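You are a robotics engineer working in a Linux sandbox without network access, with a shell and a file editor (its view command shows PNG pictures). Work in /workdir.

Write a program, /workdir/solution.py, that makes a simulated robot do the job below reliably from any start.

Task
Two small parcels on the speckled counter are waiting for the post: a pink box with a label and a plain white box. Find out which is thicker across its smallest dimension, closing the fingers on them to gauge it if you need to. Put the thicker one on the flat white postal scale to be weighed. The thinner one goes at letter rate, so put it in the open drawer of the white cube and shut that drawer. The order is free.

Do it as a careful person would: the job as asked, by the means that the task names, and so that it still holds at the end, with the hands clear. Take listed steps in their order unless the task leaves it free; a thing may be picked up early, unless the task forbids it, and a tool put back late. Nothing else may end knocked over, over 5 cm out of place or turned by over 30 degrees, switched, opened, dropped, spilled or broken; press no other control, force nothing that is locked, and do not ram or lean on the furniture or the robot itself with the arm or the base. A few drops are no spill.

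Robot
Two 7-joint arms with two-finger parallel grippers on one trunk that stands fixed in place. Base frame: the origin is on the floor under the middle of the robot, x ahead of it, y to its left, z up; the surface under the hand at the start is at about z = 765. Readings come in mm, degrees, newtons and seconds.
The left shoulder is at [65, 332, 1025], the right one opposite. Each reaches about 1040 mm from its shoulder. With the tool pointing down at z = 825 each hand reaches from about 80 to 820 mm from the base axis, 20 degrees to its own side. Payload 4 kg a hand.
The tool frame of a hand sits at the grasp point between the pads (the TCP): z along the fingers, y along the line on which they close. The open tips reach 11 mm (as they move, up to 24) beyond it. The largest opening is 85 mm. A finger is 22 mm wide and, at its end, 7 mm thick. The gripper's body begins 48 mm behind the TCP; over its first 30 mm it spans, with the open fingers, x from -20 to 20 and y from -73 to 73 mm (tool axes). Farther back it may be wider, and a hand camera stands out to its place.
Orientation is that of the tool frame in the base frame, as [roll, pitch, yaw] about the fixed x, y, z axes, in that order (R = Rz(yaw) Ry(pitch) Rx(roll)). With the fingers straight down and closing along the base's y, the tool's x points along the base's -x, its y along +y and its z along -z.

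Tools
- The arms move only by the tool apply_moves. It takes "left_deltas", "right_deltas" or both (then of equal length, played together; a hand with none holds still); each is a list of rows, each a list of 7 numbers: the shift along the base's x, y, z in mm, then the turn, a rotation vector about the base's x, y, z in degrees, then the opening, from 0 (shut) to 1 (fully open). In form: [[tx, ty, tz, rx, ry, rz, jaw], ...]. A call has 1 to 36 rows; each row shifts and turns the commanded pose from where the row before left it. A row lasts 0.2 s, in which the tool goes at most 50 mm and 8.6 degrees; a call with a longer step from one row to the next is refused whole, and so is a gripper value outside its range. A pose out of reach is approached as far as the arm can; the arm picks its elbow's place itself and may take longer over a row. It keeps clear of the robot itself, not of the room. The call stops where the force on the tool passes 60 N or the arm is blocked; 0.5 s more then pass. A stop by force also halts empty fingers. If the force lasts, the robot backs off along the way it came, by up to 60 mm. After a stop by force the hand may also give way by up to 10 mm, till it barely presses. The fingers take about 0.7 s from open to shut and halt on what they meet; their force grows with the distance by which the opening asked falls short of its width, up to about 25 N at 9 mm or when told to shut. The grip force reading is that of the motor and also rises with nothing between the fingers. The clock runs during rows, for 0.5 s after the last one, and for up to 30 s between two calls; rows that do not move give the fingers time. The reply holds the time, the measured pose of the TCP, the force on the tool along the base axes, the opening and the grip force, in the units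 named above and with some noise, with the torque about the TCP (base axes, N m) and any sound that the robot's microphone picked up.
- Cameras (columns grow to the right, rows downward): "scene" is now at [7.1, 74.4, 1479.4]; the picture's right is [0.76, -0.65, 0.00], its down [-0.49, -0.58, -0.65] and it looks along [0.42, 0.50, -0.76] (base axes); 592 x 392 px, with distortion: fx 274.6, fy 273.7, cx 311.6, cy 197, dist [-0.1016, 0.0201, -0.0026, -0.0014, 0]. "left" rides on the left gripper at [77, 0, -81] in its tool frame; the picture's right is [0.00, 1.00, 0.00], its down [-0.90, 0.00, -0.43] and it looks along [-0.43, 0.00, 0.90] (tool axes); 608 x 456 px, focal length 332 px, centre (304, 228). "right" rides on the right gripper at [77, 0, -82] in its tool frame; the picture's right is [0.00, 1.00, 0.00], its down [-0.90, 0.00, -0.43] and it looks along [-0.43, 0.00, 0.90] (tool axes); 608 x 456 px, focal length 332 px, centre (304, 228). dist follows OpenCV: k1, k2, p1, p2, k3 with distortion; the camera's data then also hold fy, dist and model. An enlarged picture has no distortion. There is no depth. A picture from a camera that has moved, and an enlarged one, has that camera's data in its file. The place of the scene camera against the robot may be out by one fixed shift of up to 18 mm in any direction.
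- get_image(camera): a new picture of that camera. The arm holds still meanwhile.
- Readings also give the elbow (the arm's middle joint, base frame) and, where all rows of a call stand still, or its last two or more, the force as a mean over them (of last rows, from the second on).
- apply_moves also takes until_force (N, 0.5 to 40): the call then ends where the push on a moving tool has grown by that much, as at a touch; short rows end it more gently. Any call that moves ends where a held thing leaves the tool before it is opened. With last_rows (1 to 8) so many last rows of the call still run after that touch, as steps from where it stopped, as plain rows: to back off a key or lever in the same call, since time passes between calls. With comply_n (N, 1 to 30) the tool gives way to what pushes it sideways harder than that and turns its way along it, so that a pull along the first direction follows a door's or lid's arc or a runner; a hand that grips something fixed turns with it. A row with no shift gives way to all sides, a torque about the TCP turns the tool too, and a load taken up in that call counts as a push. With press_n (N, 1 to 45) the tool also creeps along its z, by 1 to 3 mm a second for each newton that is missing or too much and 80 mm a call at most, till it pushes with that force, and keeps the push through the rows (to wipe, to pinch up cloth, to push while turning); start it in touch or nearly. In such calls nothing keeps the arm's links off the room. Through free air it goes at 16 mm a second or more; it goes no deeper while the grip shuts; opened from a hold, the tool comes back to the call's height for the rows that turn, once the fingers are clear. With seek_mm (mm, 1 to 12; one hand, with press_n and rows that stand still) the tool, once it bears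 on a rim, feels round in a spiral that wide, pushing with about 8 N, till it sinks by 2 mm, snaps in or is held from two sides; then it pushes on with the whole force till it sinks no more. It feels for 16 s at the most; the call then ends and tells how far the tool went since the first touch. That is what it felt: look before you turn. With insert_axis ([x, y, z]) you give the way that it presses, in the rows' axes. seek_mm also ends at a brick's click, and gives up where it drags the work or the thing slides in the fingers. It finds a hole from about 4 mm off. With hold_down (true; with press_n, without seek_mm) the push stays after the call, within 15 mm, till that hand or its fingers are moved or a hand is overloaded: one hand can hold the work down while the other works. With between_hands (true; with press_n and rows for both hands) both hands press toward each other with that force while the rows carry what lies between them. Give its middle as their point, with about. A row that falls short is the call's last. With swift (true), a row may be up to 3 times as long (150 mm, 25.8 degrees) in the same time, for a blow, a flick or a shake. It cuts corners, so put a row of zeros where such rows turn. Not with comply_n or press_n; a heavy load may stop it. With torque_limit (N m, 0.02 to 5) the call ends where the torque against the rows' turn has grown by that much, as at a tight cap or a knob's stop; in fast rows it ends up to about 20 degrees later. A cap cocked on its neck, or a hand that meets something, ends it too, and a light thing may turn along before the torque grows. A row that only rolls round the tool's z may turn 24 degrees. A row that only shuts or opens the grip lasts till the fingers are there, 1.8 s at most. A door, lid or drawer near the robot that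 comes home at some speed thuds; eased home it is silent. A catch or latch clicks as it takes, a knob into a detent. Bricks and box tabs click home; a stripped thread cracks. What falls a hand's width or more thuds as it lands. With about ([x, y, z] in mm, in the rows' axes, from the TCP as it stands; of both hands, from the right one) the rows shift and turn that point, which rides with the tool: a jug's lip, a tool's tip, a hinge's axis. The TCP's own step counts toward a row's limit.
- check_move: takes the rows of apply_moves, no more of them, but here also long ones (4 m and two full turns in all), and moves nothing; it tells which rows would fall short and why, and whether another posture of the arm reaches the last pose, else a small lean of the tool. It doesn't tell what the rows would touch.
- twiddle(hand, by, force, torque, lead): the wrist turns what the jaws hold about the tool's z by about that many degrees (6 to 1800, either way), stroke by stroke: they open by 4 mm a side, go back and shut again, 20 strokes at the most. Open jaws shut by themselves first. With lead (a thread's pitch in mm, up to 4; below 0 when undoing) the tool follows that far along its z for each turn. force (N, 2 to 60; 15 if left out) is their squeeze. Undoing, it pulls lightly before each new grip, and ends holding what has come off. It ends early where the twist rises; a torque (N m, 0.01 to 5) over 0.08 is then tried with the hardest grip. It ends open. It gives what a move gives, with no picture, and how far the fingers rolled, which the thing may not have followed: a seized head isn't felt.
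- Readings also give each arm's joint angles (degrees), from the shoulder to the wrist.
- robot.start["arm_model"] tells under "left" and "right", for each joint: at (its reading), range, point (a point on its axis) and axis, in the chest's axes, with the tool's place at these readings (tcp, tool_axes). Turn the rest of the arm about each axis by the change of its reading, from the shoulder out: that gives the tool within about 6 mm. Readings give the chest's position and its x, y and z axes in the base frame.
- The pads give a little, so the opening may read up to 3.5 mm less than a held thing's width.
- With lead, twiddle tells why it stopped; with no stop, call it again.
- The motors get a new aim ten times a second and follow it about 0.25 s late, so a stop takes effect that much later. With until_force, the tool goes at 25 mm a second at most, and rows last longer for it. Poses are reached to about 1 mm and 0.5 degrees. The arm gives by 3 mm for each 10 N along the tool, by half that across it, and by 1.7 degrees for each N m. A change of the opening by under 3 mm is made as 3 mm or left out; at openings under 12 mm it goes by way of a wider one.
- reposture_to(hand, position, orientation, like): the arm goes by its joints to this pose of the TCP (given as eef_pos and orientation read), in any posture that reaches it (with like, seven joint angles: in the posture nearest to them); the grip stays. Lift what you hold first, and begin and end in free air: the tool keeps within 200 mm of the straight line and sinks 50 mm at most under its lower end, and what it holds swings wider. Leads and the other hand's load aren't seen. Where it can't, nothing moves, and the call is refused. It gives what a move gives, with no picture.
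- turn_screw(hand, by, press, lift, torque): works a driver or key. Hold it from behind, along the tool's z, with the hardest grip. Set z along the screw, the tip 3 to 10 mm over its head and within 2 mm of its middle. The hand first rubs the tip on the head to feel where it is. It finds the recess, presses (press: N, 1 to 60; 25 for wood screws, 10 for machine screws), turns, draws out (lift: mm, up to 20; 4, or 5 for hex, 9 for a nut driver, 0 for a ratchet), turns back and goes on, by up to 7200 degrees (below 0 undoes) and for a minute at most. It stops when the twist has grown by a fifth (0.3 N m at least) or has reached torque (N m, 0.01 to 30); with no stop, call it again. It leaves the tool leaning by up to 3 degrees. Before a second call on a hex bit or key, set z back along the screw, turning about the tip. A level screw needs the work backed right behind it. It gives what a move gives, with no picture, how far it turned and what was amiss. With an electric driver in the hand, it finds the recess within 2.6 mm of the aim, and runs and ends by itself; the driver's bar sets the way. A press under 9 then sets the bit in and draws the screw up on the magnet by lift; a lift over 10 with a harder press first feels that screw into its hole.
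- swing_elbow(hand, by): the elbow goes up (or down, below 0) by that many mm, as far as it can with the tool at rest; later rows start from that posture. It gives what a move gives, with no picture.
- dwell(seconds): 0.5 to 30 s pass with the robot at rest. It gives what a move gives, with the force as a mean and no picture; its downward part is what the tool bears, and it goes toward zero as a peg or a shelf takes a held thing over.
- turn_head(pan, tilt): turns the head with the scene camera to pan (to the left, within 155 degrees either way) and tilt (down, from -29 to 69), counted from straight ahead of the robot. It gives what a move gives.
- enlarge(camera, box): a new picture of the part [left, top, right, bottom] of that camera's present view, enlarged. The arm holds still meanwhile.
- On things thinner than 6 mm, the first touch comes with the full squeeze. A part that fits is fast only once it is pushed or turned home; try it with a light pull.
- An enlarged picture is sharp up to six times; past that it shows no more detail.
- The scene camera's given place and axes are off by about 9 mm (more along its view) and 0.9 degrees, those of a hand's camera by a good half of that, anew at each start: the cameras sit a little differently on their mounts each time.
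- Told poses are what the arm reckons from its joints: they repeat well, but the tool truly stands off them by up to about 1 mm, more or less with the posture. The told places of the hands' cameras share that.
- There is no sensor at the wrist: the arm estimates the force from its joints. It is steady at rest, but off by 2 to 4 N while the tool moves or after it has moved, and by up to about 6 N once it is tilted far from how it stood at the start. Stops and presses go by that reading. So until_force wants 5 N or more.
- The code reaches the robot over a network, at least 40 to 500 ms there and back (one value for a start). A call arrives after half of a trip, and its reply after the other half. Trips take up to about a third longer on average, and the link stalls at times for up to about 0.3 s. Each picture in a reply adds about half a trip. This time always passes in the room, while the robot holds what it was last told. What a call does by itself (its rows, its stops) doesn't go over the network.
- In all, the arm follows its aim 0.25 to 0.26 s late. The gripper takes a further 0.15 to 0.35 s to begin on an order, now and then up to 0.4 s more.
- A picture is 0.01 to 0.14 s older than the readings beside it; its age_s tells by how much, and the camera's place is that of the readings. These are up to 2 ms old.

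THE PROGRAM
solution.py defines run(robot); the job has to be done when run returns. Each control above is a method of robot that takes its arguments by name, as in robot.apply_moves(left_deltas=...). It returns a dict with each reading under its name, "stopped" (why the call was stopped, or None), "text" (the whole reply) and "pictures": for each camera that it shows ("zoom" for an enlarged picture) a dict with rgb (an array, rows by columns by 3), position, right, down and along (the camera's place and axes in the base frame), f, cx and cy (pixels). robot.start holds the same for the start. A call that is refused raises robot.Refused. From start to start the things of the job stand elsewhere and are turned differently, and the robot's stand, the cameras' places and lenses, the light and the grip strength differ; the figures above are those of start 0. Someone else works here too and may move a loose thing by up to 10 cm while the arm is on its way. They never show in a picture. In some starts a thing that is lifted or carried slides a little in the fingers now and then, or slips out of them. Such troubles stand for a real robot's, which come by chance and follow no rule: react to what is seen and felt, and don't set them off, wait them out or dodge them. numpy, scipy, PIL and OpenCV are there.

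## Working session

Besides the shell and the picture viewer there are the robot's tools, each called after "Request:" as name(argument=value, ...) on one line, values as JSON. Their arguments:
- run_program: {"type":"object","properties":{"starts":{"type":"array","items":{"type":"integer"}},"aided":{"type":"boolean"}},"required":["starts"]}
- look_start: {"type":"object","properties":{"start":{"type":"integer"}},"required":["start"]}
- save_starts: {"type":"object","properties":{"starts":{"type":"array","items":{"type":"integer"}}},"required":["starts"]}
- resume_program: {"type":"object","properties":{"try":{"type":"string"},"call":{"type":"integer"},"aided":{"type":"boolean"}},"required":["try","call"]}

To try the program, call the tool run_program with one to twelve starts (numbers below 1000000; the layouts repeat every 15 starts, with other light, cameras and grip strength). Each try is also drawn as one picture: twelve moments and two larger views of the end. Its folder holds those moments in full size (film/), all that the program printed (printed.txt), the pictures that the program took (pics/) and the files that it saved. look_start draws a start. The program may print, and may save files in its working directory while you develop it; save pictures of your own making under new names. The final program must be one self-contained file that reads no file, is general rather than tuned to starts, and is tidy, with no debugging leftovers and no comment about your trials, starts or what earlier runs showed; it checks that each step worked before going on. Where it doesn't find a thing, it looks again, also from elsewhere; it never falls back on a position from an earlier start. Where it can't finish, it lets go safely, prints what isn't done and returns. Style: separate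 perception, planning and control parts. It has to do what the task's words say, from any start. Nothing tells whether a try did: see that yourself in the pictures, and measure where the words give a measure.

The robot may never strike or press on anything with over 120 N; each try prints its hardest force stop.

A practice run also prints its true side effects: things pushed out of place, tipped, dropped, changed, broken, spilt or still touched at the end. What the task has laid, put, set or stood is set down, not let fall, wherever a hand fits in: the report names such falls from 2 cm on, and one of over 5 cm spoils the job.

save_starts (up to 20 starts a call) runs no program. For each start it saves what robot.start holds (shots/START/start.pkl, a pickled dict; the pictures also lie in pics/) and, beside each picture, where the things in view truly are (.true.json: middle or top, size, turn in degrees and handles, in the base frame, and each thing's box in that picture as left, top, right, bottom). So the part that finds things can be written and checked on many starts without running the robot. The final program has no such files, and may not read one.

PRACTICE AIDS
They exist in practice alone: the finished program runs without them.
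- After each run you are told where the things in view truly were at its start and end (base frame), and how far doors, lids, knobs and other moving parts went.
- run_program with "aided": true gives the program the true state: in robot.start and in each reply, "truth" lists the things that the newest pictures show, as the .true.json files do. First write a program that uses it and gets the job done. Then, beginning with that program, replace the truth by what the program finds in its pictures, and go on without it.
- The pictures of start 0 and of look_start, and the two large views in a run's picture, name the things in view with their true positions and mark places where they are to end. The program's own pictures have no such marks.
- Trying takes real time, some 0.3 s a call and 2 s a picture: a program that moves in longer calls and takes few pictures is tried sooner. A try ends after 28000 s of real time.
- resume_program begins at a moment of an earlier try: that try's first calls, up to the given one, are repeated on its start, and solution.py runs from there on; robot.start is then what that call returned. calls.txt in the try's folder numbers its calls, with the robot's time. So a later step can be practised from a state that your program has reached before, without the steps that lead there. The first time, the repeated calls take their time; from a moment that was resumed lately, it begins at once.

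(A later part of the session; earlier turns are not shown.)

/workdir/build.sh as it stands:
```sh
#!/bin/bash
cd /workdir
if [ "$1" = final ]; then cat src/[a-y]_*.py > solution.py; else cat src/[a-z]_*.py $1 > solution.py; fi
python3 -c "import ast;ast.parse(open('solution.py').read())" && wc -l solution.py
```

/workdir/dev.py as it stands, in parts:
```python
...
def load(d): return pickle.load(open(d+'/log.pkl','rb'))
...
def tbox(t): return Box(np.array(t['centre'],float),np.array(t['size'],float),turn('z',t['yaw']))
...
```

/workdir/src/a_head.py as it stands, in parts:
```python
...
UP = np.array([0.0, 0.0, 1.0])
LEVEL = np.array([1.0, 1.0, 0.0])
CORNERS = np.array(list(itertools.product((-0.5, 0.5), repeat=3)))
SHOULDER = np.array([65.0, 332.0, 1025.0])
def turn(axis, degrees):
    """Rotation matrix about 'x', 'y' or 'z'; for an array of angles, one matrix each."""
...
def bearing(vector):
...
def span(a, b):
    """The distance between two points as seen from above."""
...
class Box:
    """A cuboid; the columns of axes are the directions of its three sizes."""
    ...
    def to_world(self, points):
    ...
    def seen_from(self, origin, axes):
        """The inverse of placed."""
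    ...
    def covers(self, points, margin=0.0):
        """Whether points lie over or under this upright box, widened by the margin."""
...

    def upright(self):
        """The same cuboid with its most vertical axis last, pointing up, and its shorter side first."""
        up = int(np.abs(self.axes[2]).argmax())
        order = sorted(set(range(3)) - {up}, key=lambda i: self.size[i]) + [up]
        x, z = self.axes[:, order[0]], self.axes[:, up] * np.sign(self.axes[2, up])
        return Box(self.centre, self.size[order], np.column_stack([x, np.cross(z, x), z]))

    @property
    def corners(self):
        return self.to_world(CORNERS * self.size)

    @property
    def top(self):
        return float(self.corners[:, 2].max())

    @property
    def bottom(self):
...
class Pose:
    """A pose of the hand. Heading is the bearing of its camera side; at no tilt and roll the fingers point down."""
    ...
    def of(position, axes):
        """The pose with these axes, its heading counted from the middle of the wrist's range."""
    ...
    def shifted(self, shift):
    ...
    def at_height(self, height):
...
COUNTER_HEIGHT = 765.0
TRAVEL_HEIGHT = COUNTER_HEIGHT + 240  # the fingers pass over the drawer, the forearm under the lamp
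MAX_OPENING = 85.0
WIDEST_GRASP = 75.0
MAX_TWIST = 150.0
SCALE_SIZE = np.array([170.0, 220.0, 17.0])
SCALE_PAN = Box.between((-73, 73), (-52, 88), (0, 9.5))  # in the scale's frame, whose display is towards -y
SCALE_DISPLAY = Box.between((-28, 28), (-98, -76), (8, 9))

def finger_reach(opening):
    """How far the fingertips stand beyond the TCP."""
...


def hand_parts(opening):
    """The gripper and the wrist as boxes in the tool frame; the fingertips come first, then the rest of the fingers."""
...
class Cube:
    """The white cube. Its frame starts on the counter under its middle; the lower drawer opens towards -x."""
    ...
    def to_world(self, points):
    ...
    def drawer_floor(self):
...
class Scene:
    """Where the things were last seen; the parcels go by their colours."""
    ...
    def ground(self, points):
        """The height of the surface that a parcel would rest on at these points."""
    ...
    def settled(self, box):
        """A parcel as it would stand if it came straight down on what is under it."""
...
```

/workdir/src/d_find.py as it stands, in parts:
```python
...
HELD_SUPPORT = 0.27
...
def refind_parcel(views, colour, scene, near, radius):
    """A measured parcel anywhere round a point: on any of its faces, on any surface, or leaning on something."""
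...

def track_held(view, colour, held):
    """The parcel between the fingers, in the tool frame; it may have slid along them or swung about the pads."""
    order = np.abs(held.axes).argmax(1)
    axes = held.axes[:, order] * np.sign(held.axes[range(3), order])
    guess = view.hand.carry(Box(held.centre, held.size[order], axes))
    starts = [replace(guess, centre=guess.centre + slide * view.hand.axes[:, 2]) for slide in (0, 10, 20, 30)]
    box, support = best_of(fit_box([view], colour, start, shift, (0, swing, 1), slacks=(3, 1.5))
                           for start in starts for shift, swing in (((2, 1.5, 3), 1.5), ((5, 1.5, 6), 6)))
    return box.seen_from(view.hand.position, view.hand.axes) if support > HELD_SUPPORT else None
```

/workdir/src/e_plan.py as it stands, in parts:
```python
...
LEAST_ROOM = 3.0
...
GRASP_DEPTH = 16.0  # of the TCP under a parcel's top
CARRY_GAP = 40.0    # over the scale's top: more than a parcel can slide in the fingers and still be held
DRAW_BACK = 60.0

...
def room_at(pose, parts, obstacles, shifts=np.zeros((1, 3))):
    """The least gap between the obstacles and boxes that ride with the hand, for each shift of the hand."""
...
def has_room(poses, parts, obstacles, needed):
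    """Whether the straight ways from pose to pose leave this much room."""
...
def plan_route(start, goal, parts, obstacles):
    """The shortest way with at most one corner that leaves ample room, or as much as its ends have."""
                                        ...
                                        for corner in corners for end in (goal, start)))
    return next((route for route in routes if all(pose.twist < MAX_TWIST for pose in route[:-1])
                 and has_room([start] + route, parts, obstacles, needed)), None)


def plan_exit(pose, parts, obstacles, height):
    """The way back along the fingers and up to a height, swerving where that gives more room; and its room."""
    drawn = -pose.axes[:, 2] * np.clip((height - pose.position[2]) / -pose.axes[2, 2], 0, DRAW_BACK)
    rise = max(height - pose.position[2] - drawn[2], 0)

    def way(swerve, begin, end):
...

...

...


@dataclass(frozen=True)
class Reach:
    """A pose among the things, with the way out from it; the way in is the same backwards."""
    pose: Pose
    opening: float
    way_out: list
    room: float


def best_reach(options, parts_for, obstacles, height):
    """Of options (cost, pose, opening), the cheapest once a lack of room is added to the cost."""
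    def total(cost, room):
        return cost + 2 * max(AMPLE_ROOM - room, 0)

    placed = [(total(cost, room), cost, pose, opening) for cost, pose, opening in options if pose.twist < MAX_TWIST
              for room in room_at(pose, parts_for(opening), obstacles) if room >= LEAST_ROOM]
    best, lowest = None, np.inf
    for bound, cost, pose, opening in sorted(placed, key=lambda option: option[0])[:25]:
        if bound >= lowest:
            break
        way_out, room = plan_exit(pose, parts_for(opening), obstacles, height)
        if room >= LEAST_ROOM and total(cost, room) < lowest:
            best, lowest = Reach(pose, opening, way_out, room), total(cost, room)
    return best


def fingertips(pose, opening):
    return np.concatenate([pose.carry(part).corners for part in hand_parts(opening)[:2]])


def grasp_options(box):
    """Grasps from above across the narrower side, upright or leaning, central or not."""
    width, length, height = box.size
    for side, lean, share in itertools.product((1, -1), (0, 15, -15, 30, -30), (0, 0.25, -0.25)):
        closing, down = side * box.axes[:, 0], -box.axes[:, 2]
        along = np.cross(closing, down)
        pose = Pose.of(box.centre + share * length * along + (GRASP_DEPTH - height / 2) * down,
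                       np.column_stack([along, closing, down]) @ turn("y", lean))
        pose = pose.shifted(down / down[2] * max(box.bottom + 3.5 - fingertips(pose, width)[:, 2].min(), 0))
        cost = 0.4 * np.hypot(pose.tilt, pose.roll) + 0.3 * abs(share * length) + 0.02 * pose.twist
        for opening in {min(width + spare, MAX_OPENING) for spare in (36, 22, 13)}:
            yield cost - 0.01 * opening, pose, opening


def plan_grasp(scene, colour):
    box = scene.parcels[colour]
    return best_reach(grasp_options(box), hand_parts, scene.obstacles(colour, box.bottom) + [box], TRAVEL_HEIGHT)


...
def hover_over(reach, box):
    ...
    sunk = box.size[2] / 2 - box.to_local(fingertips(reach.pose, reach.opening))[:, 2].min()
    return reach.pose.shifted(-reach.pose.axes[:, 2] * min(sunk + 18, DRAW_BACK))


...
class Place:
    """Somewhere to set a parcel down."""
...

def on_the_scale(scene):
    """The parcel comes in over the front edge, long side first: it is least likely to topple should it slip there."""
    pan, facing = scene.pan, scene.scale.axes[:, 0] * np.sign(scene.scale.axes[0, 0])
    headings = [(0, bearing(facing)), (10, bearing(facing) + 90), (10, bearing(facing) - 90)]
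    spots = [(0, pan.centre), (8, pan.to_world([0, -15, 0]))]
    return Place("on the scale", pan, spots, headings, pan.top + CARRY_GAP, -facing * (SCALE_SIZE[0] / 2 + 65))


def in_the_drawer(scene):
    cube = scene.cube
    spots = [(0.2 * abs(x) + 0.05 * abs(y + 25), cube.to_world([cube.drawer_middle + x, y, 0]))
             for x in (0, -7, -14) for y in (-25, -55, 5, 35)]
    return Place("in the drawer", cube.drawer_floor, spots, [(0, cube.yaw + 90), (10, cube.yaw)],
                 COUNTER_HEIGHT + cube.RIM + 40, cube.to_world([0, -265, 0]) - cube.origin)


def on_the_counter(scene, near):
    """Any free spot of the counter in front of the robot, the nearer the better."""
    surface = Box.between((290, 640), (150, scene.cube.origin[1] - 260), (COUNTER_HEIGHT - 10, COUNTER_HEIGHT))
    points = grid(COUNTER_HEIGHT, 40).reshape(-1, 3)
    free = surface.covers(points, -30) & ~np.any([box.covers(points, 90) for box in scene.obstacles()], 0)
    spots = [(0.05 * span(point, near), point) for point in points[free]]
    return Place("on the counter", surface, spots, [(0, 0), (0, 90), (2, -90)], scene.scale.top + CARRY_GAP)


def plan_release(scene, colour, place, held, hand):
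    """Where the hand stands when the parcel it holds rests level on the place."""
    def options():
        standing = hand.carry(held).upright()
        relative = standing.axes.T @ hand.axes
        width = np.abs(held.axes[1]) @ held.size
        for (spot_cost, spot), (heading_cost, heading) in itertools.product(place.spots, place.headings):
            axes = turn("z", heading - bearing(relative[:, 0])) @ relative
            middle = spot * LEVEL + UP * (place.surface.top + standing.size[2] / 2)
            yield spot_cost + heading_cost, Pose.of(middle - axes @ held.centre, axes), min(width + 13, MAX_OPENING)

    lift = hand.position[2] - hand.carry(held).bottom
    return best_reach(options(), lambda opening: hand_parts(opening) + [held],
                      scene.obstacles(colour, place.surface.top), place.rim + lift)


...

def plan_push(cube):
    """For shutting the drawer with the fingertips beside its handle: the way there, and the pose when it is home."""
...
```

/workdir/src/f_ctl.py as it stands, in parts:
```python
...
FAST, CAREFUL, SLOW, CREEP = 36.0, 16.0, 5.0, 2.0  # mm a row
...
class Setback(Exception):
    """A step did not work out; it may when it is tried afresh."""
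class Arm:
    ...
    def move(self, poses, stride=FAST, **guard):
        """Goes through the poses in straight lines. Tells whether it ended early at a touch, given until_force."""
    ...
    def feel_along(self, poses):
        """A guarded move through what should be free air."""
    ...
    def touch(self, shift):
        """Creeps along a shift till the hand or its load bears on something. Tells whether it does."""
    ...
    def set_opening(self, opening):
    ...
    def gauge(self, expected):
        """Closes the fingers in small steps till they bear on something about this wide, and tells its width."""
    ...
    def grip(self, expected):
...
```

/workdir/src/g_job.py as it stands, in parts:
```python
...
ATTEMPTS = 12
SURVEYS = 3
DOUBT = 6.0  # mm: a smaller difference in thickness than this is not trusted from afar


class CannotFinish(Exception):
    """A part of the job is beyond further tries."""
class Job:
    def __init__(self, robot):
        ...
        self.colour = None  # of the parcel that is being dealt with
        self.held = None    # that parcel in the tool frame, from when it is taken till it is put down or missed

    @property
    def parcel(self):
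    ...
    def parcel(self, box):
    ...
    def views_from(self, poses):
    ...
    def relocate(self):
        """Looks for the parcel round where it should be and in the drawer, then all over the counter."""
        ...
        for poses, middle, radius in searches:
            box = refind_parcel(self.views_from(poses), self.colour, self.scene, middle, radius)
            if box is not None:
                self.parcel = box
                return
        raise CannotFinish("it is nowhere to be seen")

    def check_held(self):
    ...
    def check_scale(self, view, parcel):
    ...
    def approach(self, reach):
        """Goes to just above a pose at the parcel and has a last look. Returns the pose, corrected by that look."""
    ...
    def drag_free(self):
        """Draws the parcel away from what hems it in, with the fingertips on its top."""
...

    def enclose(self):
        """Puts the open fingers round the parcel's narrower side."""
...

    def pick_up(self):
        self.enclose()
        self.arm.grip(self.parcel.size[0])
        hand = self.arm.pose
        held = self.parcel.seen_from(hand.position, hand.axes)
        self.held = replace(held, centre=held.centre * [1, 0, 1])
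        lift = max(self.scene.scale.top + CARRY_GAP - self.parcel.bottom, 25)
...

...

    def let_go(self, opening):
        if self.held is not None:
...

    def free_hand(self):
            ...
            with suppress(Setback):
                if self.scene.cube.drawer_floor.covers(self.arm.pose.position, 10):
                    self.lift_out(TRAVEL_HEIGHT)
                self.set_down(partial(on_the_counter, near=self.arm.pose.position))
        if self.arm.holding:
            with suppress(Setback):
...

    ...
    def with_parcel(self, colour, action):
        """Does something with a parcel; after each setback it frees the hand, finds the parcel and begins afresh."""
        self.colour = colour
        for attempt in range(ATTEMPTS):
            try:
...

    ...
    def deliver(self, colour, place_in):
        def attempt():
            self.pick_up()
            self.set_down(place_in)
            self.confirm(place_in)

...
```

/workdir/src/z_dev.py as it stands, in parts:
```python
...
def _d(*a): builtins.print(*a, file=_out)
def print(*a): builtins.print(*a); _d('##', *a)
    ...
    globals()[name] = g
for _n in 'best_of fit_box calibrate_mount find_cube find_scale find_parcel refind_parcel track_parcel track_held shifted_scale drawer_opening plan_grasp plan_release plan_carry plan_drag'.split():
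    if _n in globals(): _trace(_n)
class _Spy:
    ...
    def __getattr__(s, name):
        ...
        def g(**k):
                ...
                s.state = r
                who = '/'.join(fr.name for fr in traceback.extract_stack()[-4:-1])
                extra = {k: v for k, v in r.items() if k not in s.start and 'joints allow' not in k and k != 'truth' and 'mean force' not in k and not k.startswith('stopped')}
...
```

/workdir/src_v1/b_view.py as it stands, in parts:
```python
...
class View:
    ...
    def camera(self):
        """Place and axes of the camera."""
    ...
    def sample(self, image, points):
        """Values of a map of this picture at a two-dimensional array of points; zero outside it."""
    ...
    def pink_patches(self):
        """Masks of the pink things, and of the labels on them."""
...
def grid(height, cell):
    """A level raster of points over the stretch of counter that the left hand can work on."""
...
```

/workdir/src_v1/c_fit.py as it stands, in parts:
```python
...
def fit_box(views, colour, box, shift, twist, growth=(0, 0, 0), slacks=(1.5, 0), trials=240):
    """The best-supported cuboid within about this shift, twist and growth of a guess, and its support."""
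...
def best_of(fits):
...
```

View /workdir/viz/sheet.png

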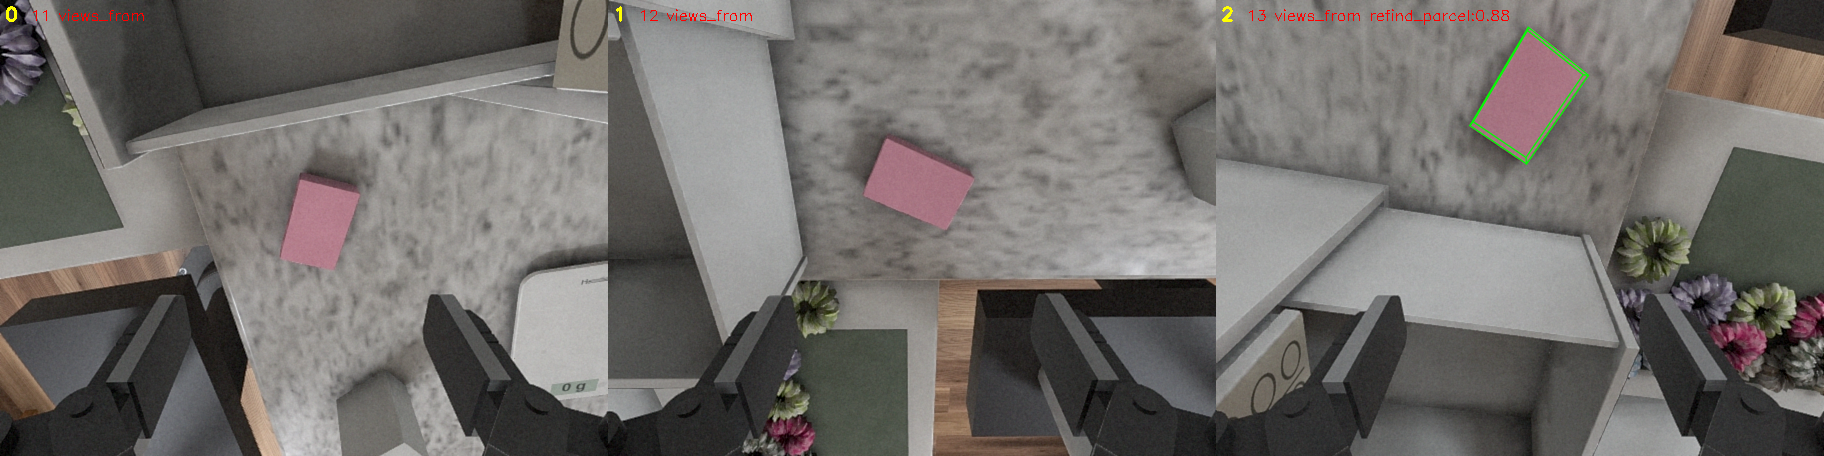

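```bash
cd /workdir && cat > edit.py <<'EOF'
import os; os.chdir('/workdir')
def sub(path, old, new, count=1):
    s=open(path).read()
    assert s.count(old)>=1, (path, old)
    open(path,'w').write(s.replace(old,new,count))
def between(path, start, end, new):
    s=open(path).read()
    i=s.index(start); j=s.index(end,i) if end else len(s)
    open(path,'w').write(s[:i]+new+s[j:])
EOF
python3 - <<'EOF'
from edit import *
sub('src/a_head.py','''    @property
    def corners(self):''','''    def extent(self, direction):
        return float(np.abs(direction @ self.axes) @ self.size)

    def along(self, first, third):
        """The same cuboid with those of its axes first and last that lie nearest to these directions."""
        x, z = (self.axes @ np.round(direction @ self.axes / np.abs(direction @ self.axes).max() * 0.50001)
                for direction in (first, third))
        axes = np.column_stack([x, np.cross(z, x), z])
        return Box(self.centre, np.abs(axes.T @ self.axes) @ self.size, axes)

    @property
    def corners(self):''')
# a plainer way to pick the nearest axis
sub('src/a_head.py','''        x, z = (self.axes @ np.round(direction @ self.axes / np.abs(direction @ self.axes).max() * 0.50001)
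                for direction in (first, third))
''','''        x, z = (max([*self.axes.T, *-self.axes.T], key=direction.dot) for direction in (first, third))
''')
between('src/a_head.py','    def upright(self):','    def extent(','''    def upright(self):
        """The same cuboid with its most vertical axis last, pointing up, and its shorter side first."""
        level = np.argsort(np.abs(self.axes[2]))[:2]
        return self.along(self.axes[:, min(level, key=self.size.__getitem__)], UP)

''')
sub('src/a_head.py','''MAX_TWIST = 150.0
''','''MAX_TWIST = 150.0
UPPER_ARM, FOREARM, HAND_LENGTH = 421.0, 314.0, 310.0
''')
sub('src/a_head.py','''def finger_reach(opening):''','''def within_reach(pose):
    """Whether the arm gets to a pose with its elbow up and none of its joints near an end."""
    to_wrist = pose.position - HAND_LENGTH * pose.axes[:, 2] - SHOULDER
    distance = np.linalg.norm(to_wrist)
    if not 250 < distance < UPPER_ARM + FOREARM - 10 or pose.twist + 0.7 * abs(pose.tilt) > MAX_TWIST:
        return False
    rise = np.arcsin(to_wrist[2] / distance) - np.arccos(
        (distance ** 2 + FOREARM ** 2 - UPPER_ARM ** 2) / (2 * distance * FOREARM))
    forearm = turn("z", bearing(to_wrist)) @ [np.cos(rise), 0, np.sin(rise)]
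    return bool(forearm @ pose.axes[:, 2] > np.cos(np.radians(112)))


def finger_reach(opening):''')

between('src/d_find.py','def track_held(',None,'''def track_held(view, colour, held):
    """The parcel between the fingers, in the tool frame; it may have slid down or swung about the pads."""
    guess = view.hand.carry(held)
    box, support = best_of(
        fit_box([view], colour, replace(guess, centre=guess.centre - slide * UP), shift, (swing, 0, 1), slacks=(3, 1.5))
        for slide in (0, 10, 20, 30) for shift, swing in (((1.5, 2, 3), 1.5), ((1.5, 5, 6), 6)))
    return box.seen_from(view.hand.position, view.hand.axes) if support > HELD_SUPPORT else None


def label_side(views, box):
    """The direction in which the pink parcel's label faces; it is on one of the two largest faces."""
    normal, evidence = box.axes[:, box.size.argmin()], 0.0
    for view in views:
        slant = normal @ (view.camera[0] - box.centre) / np.linalg.norm(view.camera[0] - box.centre)
        patch = box.to_world(0.3 * CORNERS * box.size)[None] + np.sign(slant) * normal * box.size.min() / 2
        label = view.sample(view.pink_patches[1].astype(np.float32), patch)
        evidence += slant * (view.sample(view.pink, patch) * (2 * label - 1)).sum()
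    return normal if evidence > 0 else -normal
''')

P='src/e_plan.py'
sub(P,'''CARRY_GAP = 40.0    # over the scale's top: more than a parcel can slide in the fingers and still be held
''','''CARRY_HEIGHT = COUNTER_HEIGHT + 45  # of a carried parcel's foot: low, yet it may slide in the fingers
''')
sub(P,'''    return next((route for route in routes if all(pose.twist < MAX_TWIST for pose in route[:-1])''','''    return next((route for route in routes if all(map(within_reach, route[:-1]))''')
sub(P,'''    """The way back along the fingers and up to a height, swerving where that gives more room; and its room."""
    drawn = -pose.axes[:, 2] * np.clip((height - pose.position[2]) / -pose.axes[2, 2], 0, DRAW_BACK)
    rise = max(height - pose.position[2] - drawn[2], 0)
''','''    """The way back along the fingers and up towards a height, swerving where that gives more room; and its room."""
    drawn = -pose.axes[:, 2] * np.clip((height - pose.position[2]) / -pose.axes[2, 2], 0, DRAW_BACK)
    rise = max(height - pose.position[2] - drawn[2], 0)
    while rise > 10 and not within_reach(pose.shifted(drawn + UP * rise)):
        rise -= 10
''')
sub(P,'''for cost, pose, opening in options if pose.twist < MAX_TWIST
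              for room in room_at(pose, parts_for(opening), obstacles) if room >= LEAST_ROOM]''','''for cost, pose, opening in options
              if within_reach(pose) and within_reach(pose.shifted(-DRAW_BACK * pose.axes[:, 2]))
              for room in room_at(pose, parts_for(opening), obstacles) if room >= LEAST_ROOM]''')
sub(P,'''        for opening in {min(width + spare, MAX_OPENING) for spare in (36, 22, 13)}:
            yield cost - 0.01 * opening, pose, opening


def plan_grasp(scene, colour):
    box = scene.parcels[colour]
    return best_reach(grasp_options(box), hand_parts, scene.obstacles(colour, box.bottom) + [box], TRAVEL_HEIGHT)
''','''        yield from with_openings(cost, pose, width)


def turning_options(box, label):
    """Slanting grasps that allow a quarter turn towards lying label up: the side that the hand leans to comes up."""
    up = box.axes[:, 2]
    sides = [sense * box.axes[:, 1 - across] for across in (0, 1) for sense in (1, -1)
             if box.size[across] <= WIDEST_GRASP]
    for side, lean in itertools.product(sides, (45, 38, 52)):
        if label @ side < max(label @ other for other in sides) - 0.5:
            continue
        back = np.cos(np.radians(lean)) * up + np.sin(np.radians(lean)) * side
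        closing = np.cross(min(up, side, key=box.extent), back)  # the camera is on top when the hand is lowest
        closing /= np.linalg.norm(closing)
        pose = Pose.of(box.centre, np.column_stack([np.cross(back, closing), closing, -back]))
        tips = fingertips(pose, box.extent(closing)) - box.centre
        drawn = max((3.5 - box.extent(top) / 2 - (tips @ top).min()) / (back @ top) for top in (up, side))
        yield from with_openings(0.3 * abs(lean - 45) + 0.05 * pose.twist, pose.shifted(back * max(drawn, 0)),
                                 box.extent(closing))


def with_openings(cost, pose, width):
    return [(cost - 0.01 * opening, pose, opening)
            for opening in {min(width + spare, MAX_OPENING) for spare in (36, 22, 13)}]


def plan_grasp(scene, colour, options_for=grasp_options):
    box = scene.parcels[colour]
    return best_reach(options_for(box), hand_parts, scene.obstacles(colour, box.bottom) + [box], TRAVEL_HEIGHT)
''')
sub(P,'''    return reach.pose.shifted(-reach.pose.axes[:, 2] * min(sunk + 18, DRAW_BACK))''','''    back = -reach.pose.axes[:, 2]
    return reach.pose.shifted(back * min((sunk + 18) / (back @ box.axes[:, 2]), DRAW_BACK))''')
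between(P,'def on_the_scale(','def plan_push(','''def on_the_scale(scene):
    """The parcel comes in low over the front edge, long side first, so that it would not topple should it slip."""
    pan, facing = scene.pan, scene.scale.axes[:, 0] * np.sign(scene.scale.axes[0, 0])
    headings = [(0, bearing(facing)), (10, bearing(facing) + 90), (10, bearing(facing) - 90)]
    spots = [(0, pan.centre), (8, pan.to_world([0, -15, 0]))]
    return Place("on the scale", pan, spots, headings, pan.top + 10, -facing * (SCALE_SIZE[0] / 2 + 62))


def in_the_drawer(scene):
    cube = scene.cube
    spots = [(0.2 * abs(x) + 0.05 * abs(y + 25), cube.to_world([cube.drawer_middle + x, y, 0]))
             for x in (0, -7, -14) for y in (-25, -55, 5, 35)]
    return Place("in the drawer", cube.drawer_floor, spots, [(0, cube.yaw + 90), (10, cube.yaw)],
                 COUNTER_HEIGHT + cube.RIM + 40, cube.to_world([0, -265, 0]) - cube.origin)


def on_the_counter(scene, colour, near, headings):
    """A free spot of the counter in front of the robot, with room for a hand that slants to either side."""
    x, y, _ = scene.cube.origin
    surface = Box.between((max(x - 370, 290), x), (150, y - 260), (COUNTER_HEIGHT - 10, COUNTER_HEIGHT))
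    points, obstacles = grid(COUNTER_HEIGHT, 30).reshape(-1, 3), scene.obstacles(colour)
    points = points[surface.covers(points, -30) & ~np.any([box.covers(points, 75) for box in obstacles], 0)]
    room = np.min([room_at(Pose(55 * UP, heading, -45), hand_parts(MAX_OPENING), obstacles, points)
                   for heading in (90, -90) for shift in (0,)], 0)
    costs = 0.03 * span(points, near) + np.maximum(50 - room, 0) + 0.1 * np.abs(points[:, 1] - SHOULDER[1])
    return Place("on the counter", surface, list(zip(costs, points)), [(0, heading) for heading in headings],
                 CARRY_HEIGHT)


def plan_release(scene, colour, place, held):
    """Where the hand stands when the parcel that it holds rests on the place, with its third axis up."""
    def options():
        for (spot_cost, spot), (heading_cost, heading) in itertools.product(place.spots, place.headings):
            axes = turn("z", heading - bearing(held.axes[0])) @ held.axes.T
            middle = spot * LEVEL + UP * (place.surface.top + held.size[2] / 2)
            pose = Pose.of(middle - axes @ held.centre, axes)
            yield spot_cost + heading_cost, pose, min(held.size[0] + 13, MAX_OPENING)

    return best_reach(options(), lambda opening: hand_parts(opening) + [held],
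                      scene.obstacles(colour, place.surface.top), place.rim + height_over_foot(held))


def height_over_foot(held):
    return held.size[2] / 2 - held.axes[:, 2] @ held.centre


def plan_carry(scene, colour, held, start, goal):
    """A low way for a held parcel, if it can be had one from which it would fall on nothing but the counter."""
    parts, obstacles = hand_parts(held.size[0]) + [held], scene.obstacles(colour)
    fallen = replace(held, centre=held.centre - start.axes[2] * (start.carry(held).bottom - COUNTER_HEIGHT))
    route = None
    if all(scene.ground(pose.position) == COUNTER_HEIGHT for pose in (start, goal)):
        route = plan_route(start, goal, parts + [fallen], obstacles)
    route = route or plan_route(start, goal, parts, obstacles)
    if route is None:
        high = [pose.at_height(TRAVEL_HEIGHT + 20) for pose in (start, goal)]
        over = plan_route(*high, parts, obstacles)
        route = over and [high[0]] + over + [goal]
    return route


''')
sub(P,"for heading in (90, -90) for shift in (0,)], 0)","for heading in (90, -90)], 0)")

J='src/g_job.py'
sub(J,'''        self.held = None    # that parcel in the tool frame, from when it is taken till it is put down or missed
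''','''        self.held = None    # that parcel in the tool frame, its first axis across the fingers, its third to go up
        self.label = None   # where the label faces, once the pink parcel may have tumbled
''')
sub(J,'''            box = refind_parcel(self.views_from(poses), self.colour, self.scene, middle, radius)
            if box is not None:
                self.parcel = box
                return
''','''            views = self.views_from(poses)
            box = refind_parcel(views, self.colour, self.scene, middle, radius)
            if box is not None:
                self.parcel = box
                self.label = label_side(views, box) if self.colour == "pink" else None
                return
''')
between(J,'    def enclose(self):','    def let_go(','''    def find_grasp(self):
        """A grasp across the parcel's narrower side, after making room for one if need be."""
        if self.parcel.size[0] > WIDEST_GRASP:
            raise CannotFinish("it lies so that it is too wide for the fingers")
        grasp = plan_grasp(self.scene, self.colour)
        if grasp is None:
            self.drag_free()
            grasp = plan_grasp(self.scene, self.colour)
        if grasp is None:
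            raise Setback("there is no room for the fingers round it")
        return grasp

    def pick_up(self, grasp):
        self.arm.feel_along([self.approach(grasp)])
        hand = self.arm.pose
        held = self.parcel.along(hand.axes[:, 1], UP).seen_from(hand.position, hand.axes)
        self.arm.grip(held.size[0])
        self.held = replace(held, centre=held.centre * [1, 0, 1])
        lift = max(CARRY_HEIGHT - self.parcel.bottom, 25)
        self.arm.move([hand.shifted(hand.axes[:, 2] * lift / hand.axes[2, 2])], CAREFUL)
        self.check_held()

    def turn_label_up(self):
        """Turns a parcel that has tumbled back to how it lay, a quarter turn at a time, on the counter."""
        for _ in range(TURNS):
            if self.label is None or self.label @ self.parcel.axes[:, 2] > 0.5:
                return
            grasp = None
            if self.scene.ground(self.parcel.centre) == COUNTER_HEIGHT and self.parcel.tilt < 5:
                grasp = plan_grasp(self.scene, self.colour, partial(turning_options, label=self.label))
            self.pick_up(grasp or self.find_grasp())
            if grasp:
                across, along, _ = self.held.axes.T
                self.held = self.held.along(across, -along * np.sign(along[2]))
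            self.set_aside(headings=(90, -90) if grasp else (0,))
            self.relocate()
        print(f"The {self.colour} parcel could not be turned label up.")

    # Putting it down

    def plan_release(self, place):
        release = plan_release(self.scene, self.colour, place, self.held)
        if release is None:
            raise Setback(f"held like this, it cannot be set down {place.name}")
        return release

    def carry(self, goal):
        route = plan_carry(self.scene, self.colour, self.held, self.arm.pose, goal)
        if route is None:
            raise Setback("there is no free way to carry it")
        self.arm.move(route, CAREFUL)

    def lift_out(self, height):
        """Raises the held parcel from among the things."""
        parts, obstacles = hand_parts(self.arm.width) + [self.held], self.scene.obstacles(self.colour)
        self.arm.feel_along(plan_exit(self.arm.pose, parts, obstacles, height)[0])

    def has_room_to(self, goal, place):
        return has_room([self.arm.pose, goal], hand_parts(self.arm.width) + [self.held],
                        self.scene.obstacles(self.colour, place.surface.top), LEAST_ROOM)

    def bring(self, place_in):
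        """Carries the held parcel over a place, low for as long as can be. Returns how to set it down."""
        place = place_in(self.scene)
        release = self.plan_release(place)
        if place.surface.covers(self.arm.pose.carry(self.held).centre):
            low = release.pose.at_height(self.arm.pose.position[2])
            if self.has_room_to(low, place):
                self.arm.feel_along([low])
                return replace(release, way_out=[low])
            self.lift_out(release.way_out[-1].position[2])
        else:
            self.carry(release.way_out[-1].shifted(place.way_in).at_height(CARRY_HEIGHT + height_over_foot(self.held)))
            view = self.check_held()
            if place_in is on_the_scale:
                self.check_scale(view, self.arm.pose.carry(self.held))
                if span(self.scene.pan.centre, place.surface.centre) > 1:
                    return self.bring(place_in)
            release = self.plan_release(place)
            self.arm.move([self.arm.pose.at_height(release.way_out[-1].position[2])], CAREFUL)
        if self.has_room_to(release.way_out[-1], place):
            self.arm.move([release.way_out[-1]], CAREFUL)
        else:
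            self.carry(release.way_out[-1])
        return release

    def set_down(self, release, level):
        """Lowers the held parcel till it rests on a surface at this level, lets go and draws the hand out."""
        if release.way_out[-1].position[2] > release.pose.position[2] + 25:
            above = release.pose.shifted(-release.pose.axes[:, 2] * 18)
            self.arm.move(release.way_out[-2::-1] + [above], SLOW, until_force=8)
        for _ in range(3):
            self.check_held()
            gap = self.arm.pose.carry(self.held).bottom - level
            if gap > 45:
                raise Setback("the hand touched something on its way")
            self.arm.touch(-UP * (max(gap, 0) + 10))
            if self.arm.pose.carry(self.held).bottom - level < 6:
                self.let_go(release.opening)
                return
        raise Setback("it does not come down on the surface")

    def set_aside(self, headings=(0, 90, -90)):
        """Sets the held parcel down on a free spot of the counter."""
        if self.scene.cube.drawer_floor.covers(self.arm.pose.position, 10):
            self.lift_out(TRAVEL_HEIGHT)
        release = self.plan_release(on_the_counter(self.scene, self.colour, self.arm.pose.position, headings))
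        self.carry(release.way_out[-1])
        self.set_down(release, COUNTER_HEIGHT)

''')
sub(J,'''                if self.scene.cube.drawer_floor.covers(self.arm.pose.position, 10):
                    self.lift_out(TRAVEL_HEIGHT)
                self.set_down(partial(on_the_counter, near=self.arm.pose.position))
''','''                self.set_aside()
''')
sub(J,'''        self.colour = colour
        for attempt''','''        self.colour, self.label = colour, None
        for attempt''')
sub(J,'''        self.enclose()
        opening = self.arm.opening
        thickness = self.arm.gauge(self.parcel.size[0])
        self.let_go(opening)
''','''        grasp = self.find_grasp()
        self.arm.feel_along([self.approach(grasp)])
        thickness = self.arm.gauge(self.parcel.size[0])
        self.let_go(grasp.opening)
''')
sub(J,'''            self.pick_up()
            self.set_down(place_in)
''','''            self.turn_label_up()
            self.pick_up(self.find_grasp())
            self.set_down(self.bring(place_in), place_in(self.scene).surface.top)
''')
sub(J,'''SURVEYS = 3
''','''SURVEYS = 3
TURNS = 6
''')
sub('src/z_dev.py',"track_held shifted_scale","track_held label_side shifted_scale")
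sub('src/z_dev.py',"traceback.extract_stack()[-4:-1]","traceback.extract_stack()[-5:-2]")
EOF
cat > test_drop.py <<'EOF'


# ---- test only: lets each parcel go once at an awkward spot ----
import os
_rng = np.random.default_rng(int.from_bytes(os.urandom(4), 'little'))
_dropped = set()
_room_to = Job.has_room_to
def _test(self, goal, place):
    c = self.colour
    if c not in _dropped and not place.surface.covers(self.arm.pose.position):
        _dropped.add(c)
        if c == 'pink':
            off = _rng.uniform(-195, -95)
            spot = goal.shifted([0, self.scene.cube.origin[1] + off - goal.position[1], 0])
        else:
            off = _rng.uniform(-108, -78)
            spot = goal.shifted([off, 0, 0])
        self.arm.move([spot], CAREFUL)
        _d(f'## test drop {c} at {off:.0f}')
        self.arm.set_opening(self.arm.width + 6)
        raise Setback('test drop')
    return _room_to(self, goal, place)
Job.has_room_to = _test
EOF
./build.sh test_drop.py; awk 'length>120{print FILENAME": "FNR}' src/[a-y]*.py
cat > t15.py <<'EOF'
from dev import *
# offline: turning sequence for a label-down parcel in each layout
for d in sorted(glob.glob('runs/00[89]_*'),key=lambda d:int(d.split('start')[1])):
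    L=load(d); T={}
    for l in L[:7]:
        for t in l['truth']: T[t['name']]=t
    c=T['white cube lower drawer']['centre']; cube=Cube(np.array([c[0]+232,c[1],765.]),0,200)
    sc=Box(np.array(T['postal scale']['centre'])-[0,0,.5],SCALE_SIZE,np.eye(3))
    pink=Box(np.array([c[0]-40,c[1]-250,777.]),np.array([60,89.5,24.]),turn('z',np.random.uniform(0,180)))
    S=Scene(cube,sc,{'pink':pink,'white':tbox(T['tag pack']).upright()}); label=-UP; out=[]
    t0=time.time()
    for k in range(6):
        box=S.parcels['pink']
        if label@box.axes[:,2]>.5: break
        g=plan_grasp(S,'pink',partial(turning_options,label=label)); turning=g is not None
        g=g or plan_grasp(S,'pink')
        hand=g.pose; held=box.along(hand.axes[:,1],UP).seen_from(hand.position,hand.axes); lab=hand.axes.T@label
        if turning:
            a,b,_=held.axes.T; held=held.along(a,-b*np.sign(b[2]))
        r=plan_release(S,'pink',on_the_counter(S,'pink',hand.position,(90,-90) if turning else (0,)),held)
        if r is None: out.append('NO RELEASE'); break
        st=hand.shifted(hand.axes[:,2]*45/hand.axes[2,2]); route=plan_carry(S,'pink',held,st,r.way_out[-1])
        S.parcels['pink']=S.settled(r.pose.carry(held)); label=r.pose.axes@lab
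        out.append(f"{'T' if turning else 'M'}({hand.heading:.0f},{hand.tilt:.0f},z{hand.position[2]-765:.0f},r{g.room:.0f})->({r.pose.position[0]:.0f},{r.pose.position[1]:.0f},z{r.pose.position[2]-765:.0f};{r.pose.heading:.0f},{r.pose.tilt:.0f},r{r.room:.0f},n{route and len(route)})")
    print(d[9:],*out,f'{time.time()-t0:.1f}s')
EOF
python3 t15.py
```

```text
1611 solution.py
start0 M(32,-0,z22,r12)->(420,340,z22;-0,-0,r14,n1) M(-0,-0,z22,r12)->(420,340,z22;-0,-0,r14,n1) M(-0,-0,z22,r12)->(420,340,z22;-0,-0,r14,n1) M(-0,-0,z22,r12)->(420,340,z22;-0,-0,r14,n1) M(-0,-0,z22,r12)->(420,340,z22;-0,-0,r14,n1) M(-0,-0,z22,r12)->(420,340,z22;-0,-0,r14,n1) 1.2s
start1 T(118,45,z24,r12)->(360,352,z57;90,-45,r14,n1) T(-90,-45,z57,r12)->(360,328,z24;90,45,r14,n1) 0.4s
start2 T(143,45,z24,r12)->(330,412,z57;90,-45,r14,n1) M(0,-0,z74,r14)->(360,490,z74;0,-0,r14,n1) T(-90,-38,z59,r12)->(330,476,z23;90,52,r14,n1) 1.3s
start3 M(62,-0,z22,r12)->(360,460,z22;-0,-0,r14,n1) M(-0,-0,z22,r12)->(360,460,z22;-0,-0,r14,n1) M(-0,-0,z22,r12)->(360,460,z22;-0,-0,r14,n1) M(-0,-0,z22,r12)->(360,460,z22;-0,-0,r14,n1) M(-0,-0,z22,r12)->(360,460,z22;-0,-0,r14,n1) M(-0,-0,z22,r12)->(360,460,z22;-0,-0,r14,n1) 1.3s
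start4 M(56,-0,z22,r12)->(360,400,z22;-0,-0,r14,n1) M(-0,-0,z22,r12)->(360,400,z22;0,-0,r14,n1) M(-0,-0,z22,r12)->(360,400,z22;0,-0,r14,n1) M(0,-0,z22,r12)->(360,400,z22;0,-0,r14,n1) M(0,-0,z22,r12)->(360,400,z22;0,-0,r14,n1) M(0,-0,z22,r12)->(360,400,z22;0,-0,r14,n1) 0.8s
start5 T(112,45,z24,r12)->(480,202,z57;90,-45,r14,n1) T(-90,-45,z57,r12)->(480,178,z24;90,45,r14,n1) 0.2s
start6 T(-13,45,z24,r4)->(330,352,z57;90,-45,r14,n1) T(-90,-45,z57,r13)->(330,328,z24;90,45,r14,n1) 1.5s
start7 T(97,45,z24,r12)->(330,442,z57;90,-45,r14,n1) M(-0,-0,z74,r14)->(330,490,z74;0,-0,r14,n1) T(-90,-38,z59,r13)->(330,476,z23;90,52,r3,n1) 0.8s
start8 T(141,45,z24,r12)->(390,352,z57;90,-45,r14,n1) T(-90,-45,z57,r12)->(390,328,z24;90,45,r14,n1) 0.4s
start9 T(105,45,z24,r12)->(360,478,z57;-90,-45,r14,n1) T(90,-45,z57,r12)->(360,478,z24;90,45,r14,n1) 1.1s
start10 T(106,45,z24,r12)->(540,328,z57;-90,-45,r14,n2) M(0,-0,z74,r14)->(540,340,z74;-0,-0,r14,n1) M(-0,-0,z74,r14)->(540,340,z74;-0,-0,r14,n1) M(0,-0,z74,r14)->(540,340,z74;-0,-0,r14,n1) M(-0,-0,z74,r14)->(540,340,z74;-0,-0,r14,n1) M(0,-0,z74,r14)->(540,340,z74;-0,-0,r14,n1) 3.5s
start11 T(118,45,z24,r12)->(360,352,z57;90,-45,r14,n1) T(-90,-45,z57,r13)->(360,328,z24;90,45,r14,n1) 0.5s
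start12 T(89,45,z24,r12)->(360,352,z57;90,-45,r14,n1) T(-90,-45,z57,r12)->(360,328,z24;90,45,r14,n1) 0.5s
start13 T(118,45,z24,r12)->(390,352,z57;90,-45,r14,n1) T(-90,-45,z57,r12)->(390,328,z24;90,45,r14,n1) 0.5s
start14 M(23,-0,z22,r12)->(360,340,z22;0,-0,r14,n1) M(0,-0,z22,r12)->(360,340,z22;0,-0,r14,n1) M(0,-0,z22,r12)->(360,340,z22;0,-0,r14,n1) M(0,-0,z22,r12)->(360,340,z22;0,-0,r14,n1) M(0,-0,z22,r12)->(360,340,z22;0,-0,r14,n1) M(0,-0,z22,r12)->(360,340,z22;0,-0,r14,n1) 1.1s
```

```bash
cd /workdir && python3 - <<'EOF'
from edit import *
P='src/e_plan.py'; J='src/g_job.py'
between(P,'@dataclass(frozen=True)\nclass Place:','def plan_release(','''@dataclass(frozen=True)
class Place:
    """Somewhere to set a parcel down."""
    name: str
    surface: Box
    spots: list                # each a cost, a point for the parcel's middle and a heading for the hand
    rim: float                 # the height at which the parcel's foot comes in over the place
    way_in: np.ndarray = None  # from over a spot to where the parcel waits before it comes in

    def bears(self, box):
        return self.surface.covers(box.corners, 4).all() and abs(box.bottom - self.surface.top) < 8 and box.tilt < 6


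def on_the_scale(scene):
    """The parcel comes in low over the front edge, long side first, so that it would not topple should it slip."""
    pan, facing = scene.pan, scene.scale.axes[:, 0] * np.sign(scene.scale.axes[0, 0])
    spots = [(0.5 * abs(y) + 0.1 * abs(twist), pan.to_world([0, y, 0]), bearing(facing) + twist)
             for y in (0, -15) for twist in (0, 90, -90, 180)]
    return Place("on the scale", pan, spots, pan.top + 10, -facing * (SCALE_SIZE[0] / 2 + 62))


def in_the_drawer(scene):
    cube = scene.cube
    spots = [(0.2 * abs(x) + 0.05 * abs(y + 25) + 0.1 * abs(heading - 90),
              cube.to_world([cube.drawer_middle + x, y, 0]), cube.yaw + heading)
             for x in (0, -7, -14) for y in (-25, -55, 5, 35) for heading in (90, 0, -90)]
    return Place("in the drawer", cube.drawer_floor, spots, COUNTER_HEIGHT + cube.RIM + 40,
                 cube.to_world([0, -265, 0]) - cube.origin)


def on_the_counter(scene, colour, near, twist):
    """Free spots of the counter, the best with room for the hand to slant both ways, at this twist to its heading."""
    x, y, _ = scene.cube.origin
    surface = Box.between((max(x - 370, 290), x), (150, y - 260), (COUNTER_HEIGHT - 10, COUNTER_HEIGHT))
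    points, obstacles = grid(COUNTER_HEIGHT, 30).reshape(-1, 3), scene.obstacles(colour)
    points = points[surface.covers(points, -30) & ~np.any([box.covers(points, 75) for box in obstacles], 0)]
    spots = []
    for heading in (90, 65, 115, 40):
        slants = [Pose(55 * UP, side, -45) for side in (heading, heading - 180)]
        slants += [pose.shifted(-DRAW_BACK * pose.axes[:, 2]) for pose in slants]
        rooms = np.min([room_at(pose, hand_parts(MAX_OPENING), obstacles, points) for pose in slants], 0)
        for point, room in zip(points, rooms):
            strained = not all(within_reach(replace(pose.shifted(point), tilt=-55)) for pose in slants)
            cost = 0.03 * span(point, near) + max(30 - room, 0) + 30 * strained
            spots += [(cost, point, heading + twist + flip) for flip in (0, 180)]
    return Place("on the counter", surface, sorted(spots, key=lambda spot: spot[0])[:80], CARRY_HEIGHT)


''')
sub(P,'''        for (spot_cost, spot), (heading_cost, heading) in itertools.product(place.spots, place.headings):
''','''        for cost, spot, heading in place.spots:
''')
sub(P,"yield spot_cost + heading_cost, pose, min(","yield cost + 0.01 * pose.twist, pose, min(")
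sub(J,"self.set_aside(headings=(90, -90) if grasp else (0,))","self.set_aside(twist=90 if self.held.size[0] < self.held.size[1] <= WIDEST_GRASP else 0)")
sub(J,"def set_aside(self, headings=(0, 90, -90)):","def set_aside(self, twist=0):")
sub(J,"self.arm.pose.position, headings))","self.arm.pose.position, twist))")
sub('t15.py',"(90,-90) if turning else (0,)","90 if held.size[0] < held.size[1] <= WIDEST_GRASP else 0")
EOF
./build.sh test_drop.py; python3 t15.py
```

```text
1616 solution.py
start0 T(110,45,z24,r13)->(420,442,z57;90,-45,r14,n1) T(-90,-45,z57,r12)->(420,418,z24;90,45,r14,n1) 0.5s
start1 M(6,-0,z22,r13)->(360,430,z22;90,-0,r14,n1) T(90,45,z24,r12)->(360,442,z57;90,-45,r14,n1) T(-90,-45,z57,r12)->(360,418,z24;90,45,r14,n1) 0.8s
start2 M(63,-0,z22,r11)->(480,430,z22;-65,-0,r14,n1) T(-65,45,z24,r12)->(485,419,z57;-65,-45,r14,n1) T(115,-45,z57,r13)->(475,441,z24;-65,45,r14,n2) 1.5s
start3 T(-1,45,z24,r12)->(365,449,z57;-65,-45,r14,n1) T(115,-45,z57,r12)->(355,471,z24;-65,45,r14,n1) 0.4s
start4 T(80,45,z24,r12)->(425,359,z57;-65,-45,r14,n1) T(115,-45,z57,r13)->(415,381,z24;-65,45,r14,n2) 0.4s
start5 M(38,-0,z22,r12)->(420,370,z22;-65,-0,r14,n1) T(-65,45,z24,r12)->(425,359,z57;-65,-45,r14,n1) T(115,-45,z57,r13)->(415,381,z24;-65,45,r14,n2) 0.6s
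start6 T(125,45,z24,r12)->(360,382,z57;90,-45,r14,n1) T(-90,-45,z57,r12)->(360,358,z24;90,45,r14,n1) 0.4s
start7 M(55,-0,z22,r13)->(420,430,z22;-65,-0,r14,n1) T(-65,45,z24,r13)->(425,419,z57;-65,-45,r14,n1) T(115,-45,z57,r13)->(415,441,z24;-65,45,r14,n2) 0.7s
start8 M(42,-0,z22,r12)->(330,460,z22;115,-0,r14,n1) T(115,45,z24,r12)->(325,471,z57;115,-45,r14,n1) T(-65,-45,z57,r12)->(335,449,z24;115,45,r14,n1) 1.1s
start9 T(-7,45,z24,r12)->(485,449,z57;-65,-45,r14,n1) T(115,-45,z57,r12)->(475,471,z24;-65,45,r14,n2) 0.8s
start10 M(47,-0,z22,r12)->(540,220,z22;65,-0,r14,n2) T(65,45,z24,r12)->(545,231,z57;65,-45,r14,n1) T(-115,-45,z57,r12)->(535,209,z24;65,45,r14,n1) 3.1s
start11 M(-22,-0,z22,r13)->(420,430,z22;90,-0,r14,n1) T(90,45,z24,r13)->(420,442,z57;90,-45,r14,n1) T(-90,-45,z57,r13)->(420,418,z24;90,45,r14,n1) 2.3s
start12 T(125,45,z24,r12)->(360,442,z57;90,-45,r14,n1) T(-90,-45,z57,r13)->(360,418,z24;90,45,r14,n1) 0.5s
start13 T(-13,45,z24,r4)->(365,449,z57;-65,-45,r14,n1) T(115,-45,z57,r13)->(355,471,z24;-65,45,r14,n1) 1.6s
start14 M(43,-0,z22,r13)->(360,430,z22;90,-0,r14,n1) T(90,45,z24,r13)->(360,442,z57;90,-45,r14,n1) T(-90,-45,z57,r13)->(360,418,z24;90,45,r14,n1) 0.7s
```

```bash
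cd /workdir && python3 - <<'EOF'
from edit import *
P='src/e_plan.py'; J='src/g_job.py'
sub(P,"def on_the_counter(scene, colour, near, twist):","def on_the_counter(scene, colour, hand, twist):")
sub(P,'''            cost = 0.03 * span(point, near) + max(30 - room, 0) + 30 * strained
            spots += [(cost, point, heading + twist + flip) for flip in (0, 180)]
''','''            cost = 0.03 * span(point, hand.position) + max(30 - room, 0) + 30 * strained
            spots += [(cost + 0.02 * abs(side + twist - hand.heading), point, side + twist)
                      for side in (heading, heading - 180)]
''')
sub(J,"self.arm.pose.position, twist))","self.arm.pose, twist))")
sub('t15.py',"'pink',hand.position,","'pink',hand,")
EOF
./build.sh test_drop.py; cat > brief.py <<'EOF'
import sys,glob,re,pickle
for d in sorted(glob.glob(f'runs/{sys.argv[1]}_*'),key=lambda d:int(d.split('start')[1])):
    print('==',d[5:])
    for l in open(d+'/out.txt'):
        if re.search(r'^## (test|Setback|Not|The \w+ parcel (c|f))|refind|label_side|plan_drag|shifted_scale -> B|Traceback|Error|out of reach',l): print('  ',l.rstrip()[:150])
EOF
```

```text
1617 solution.py
```

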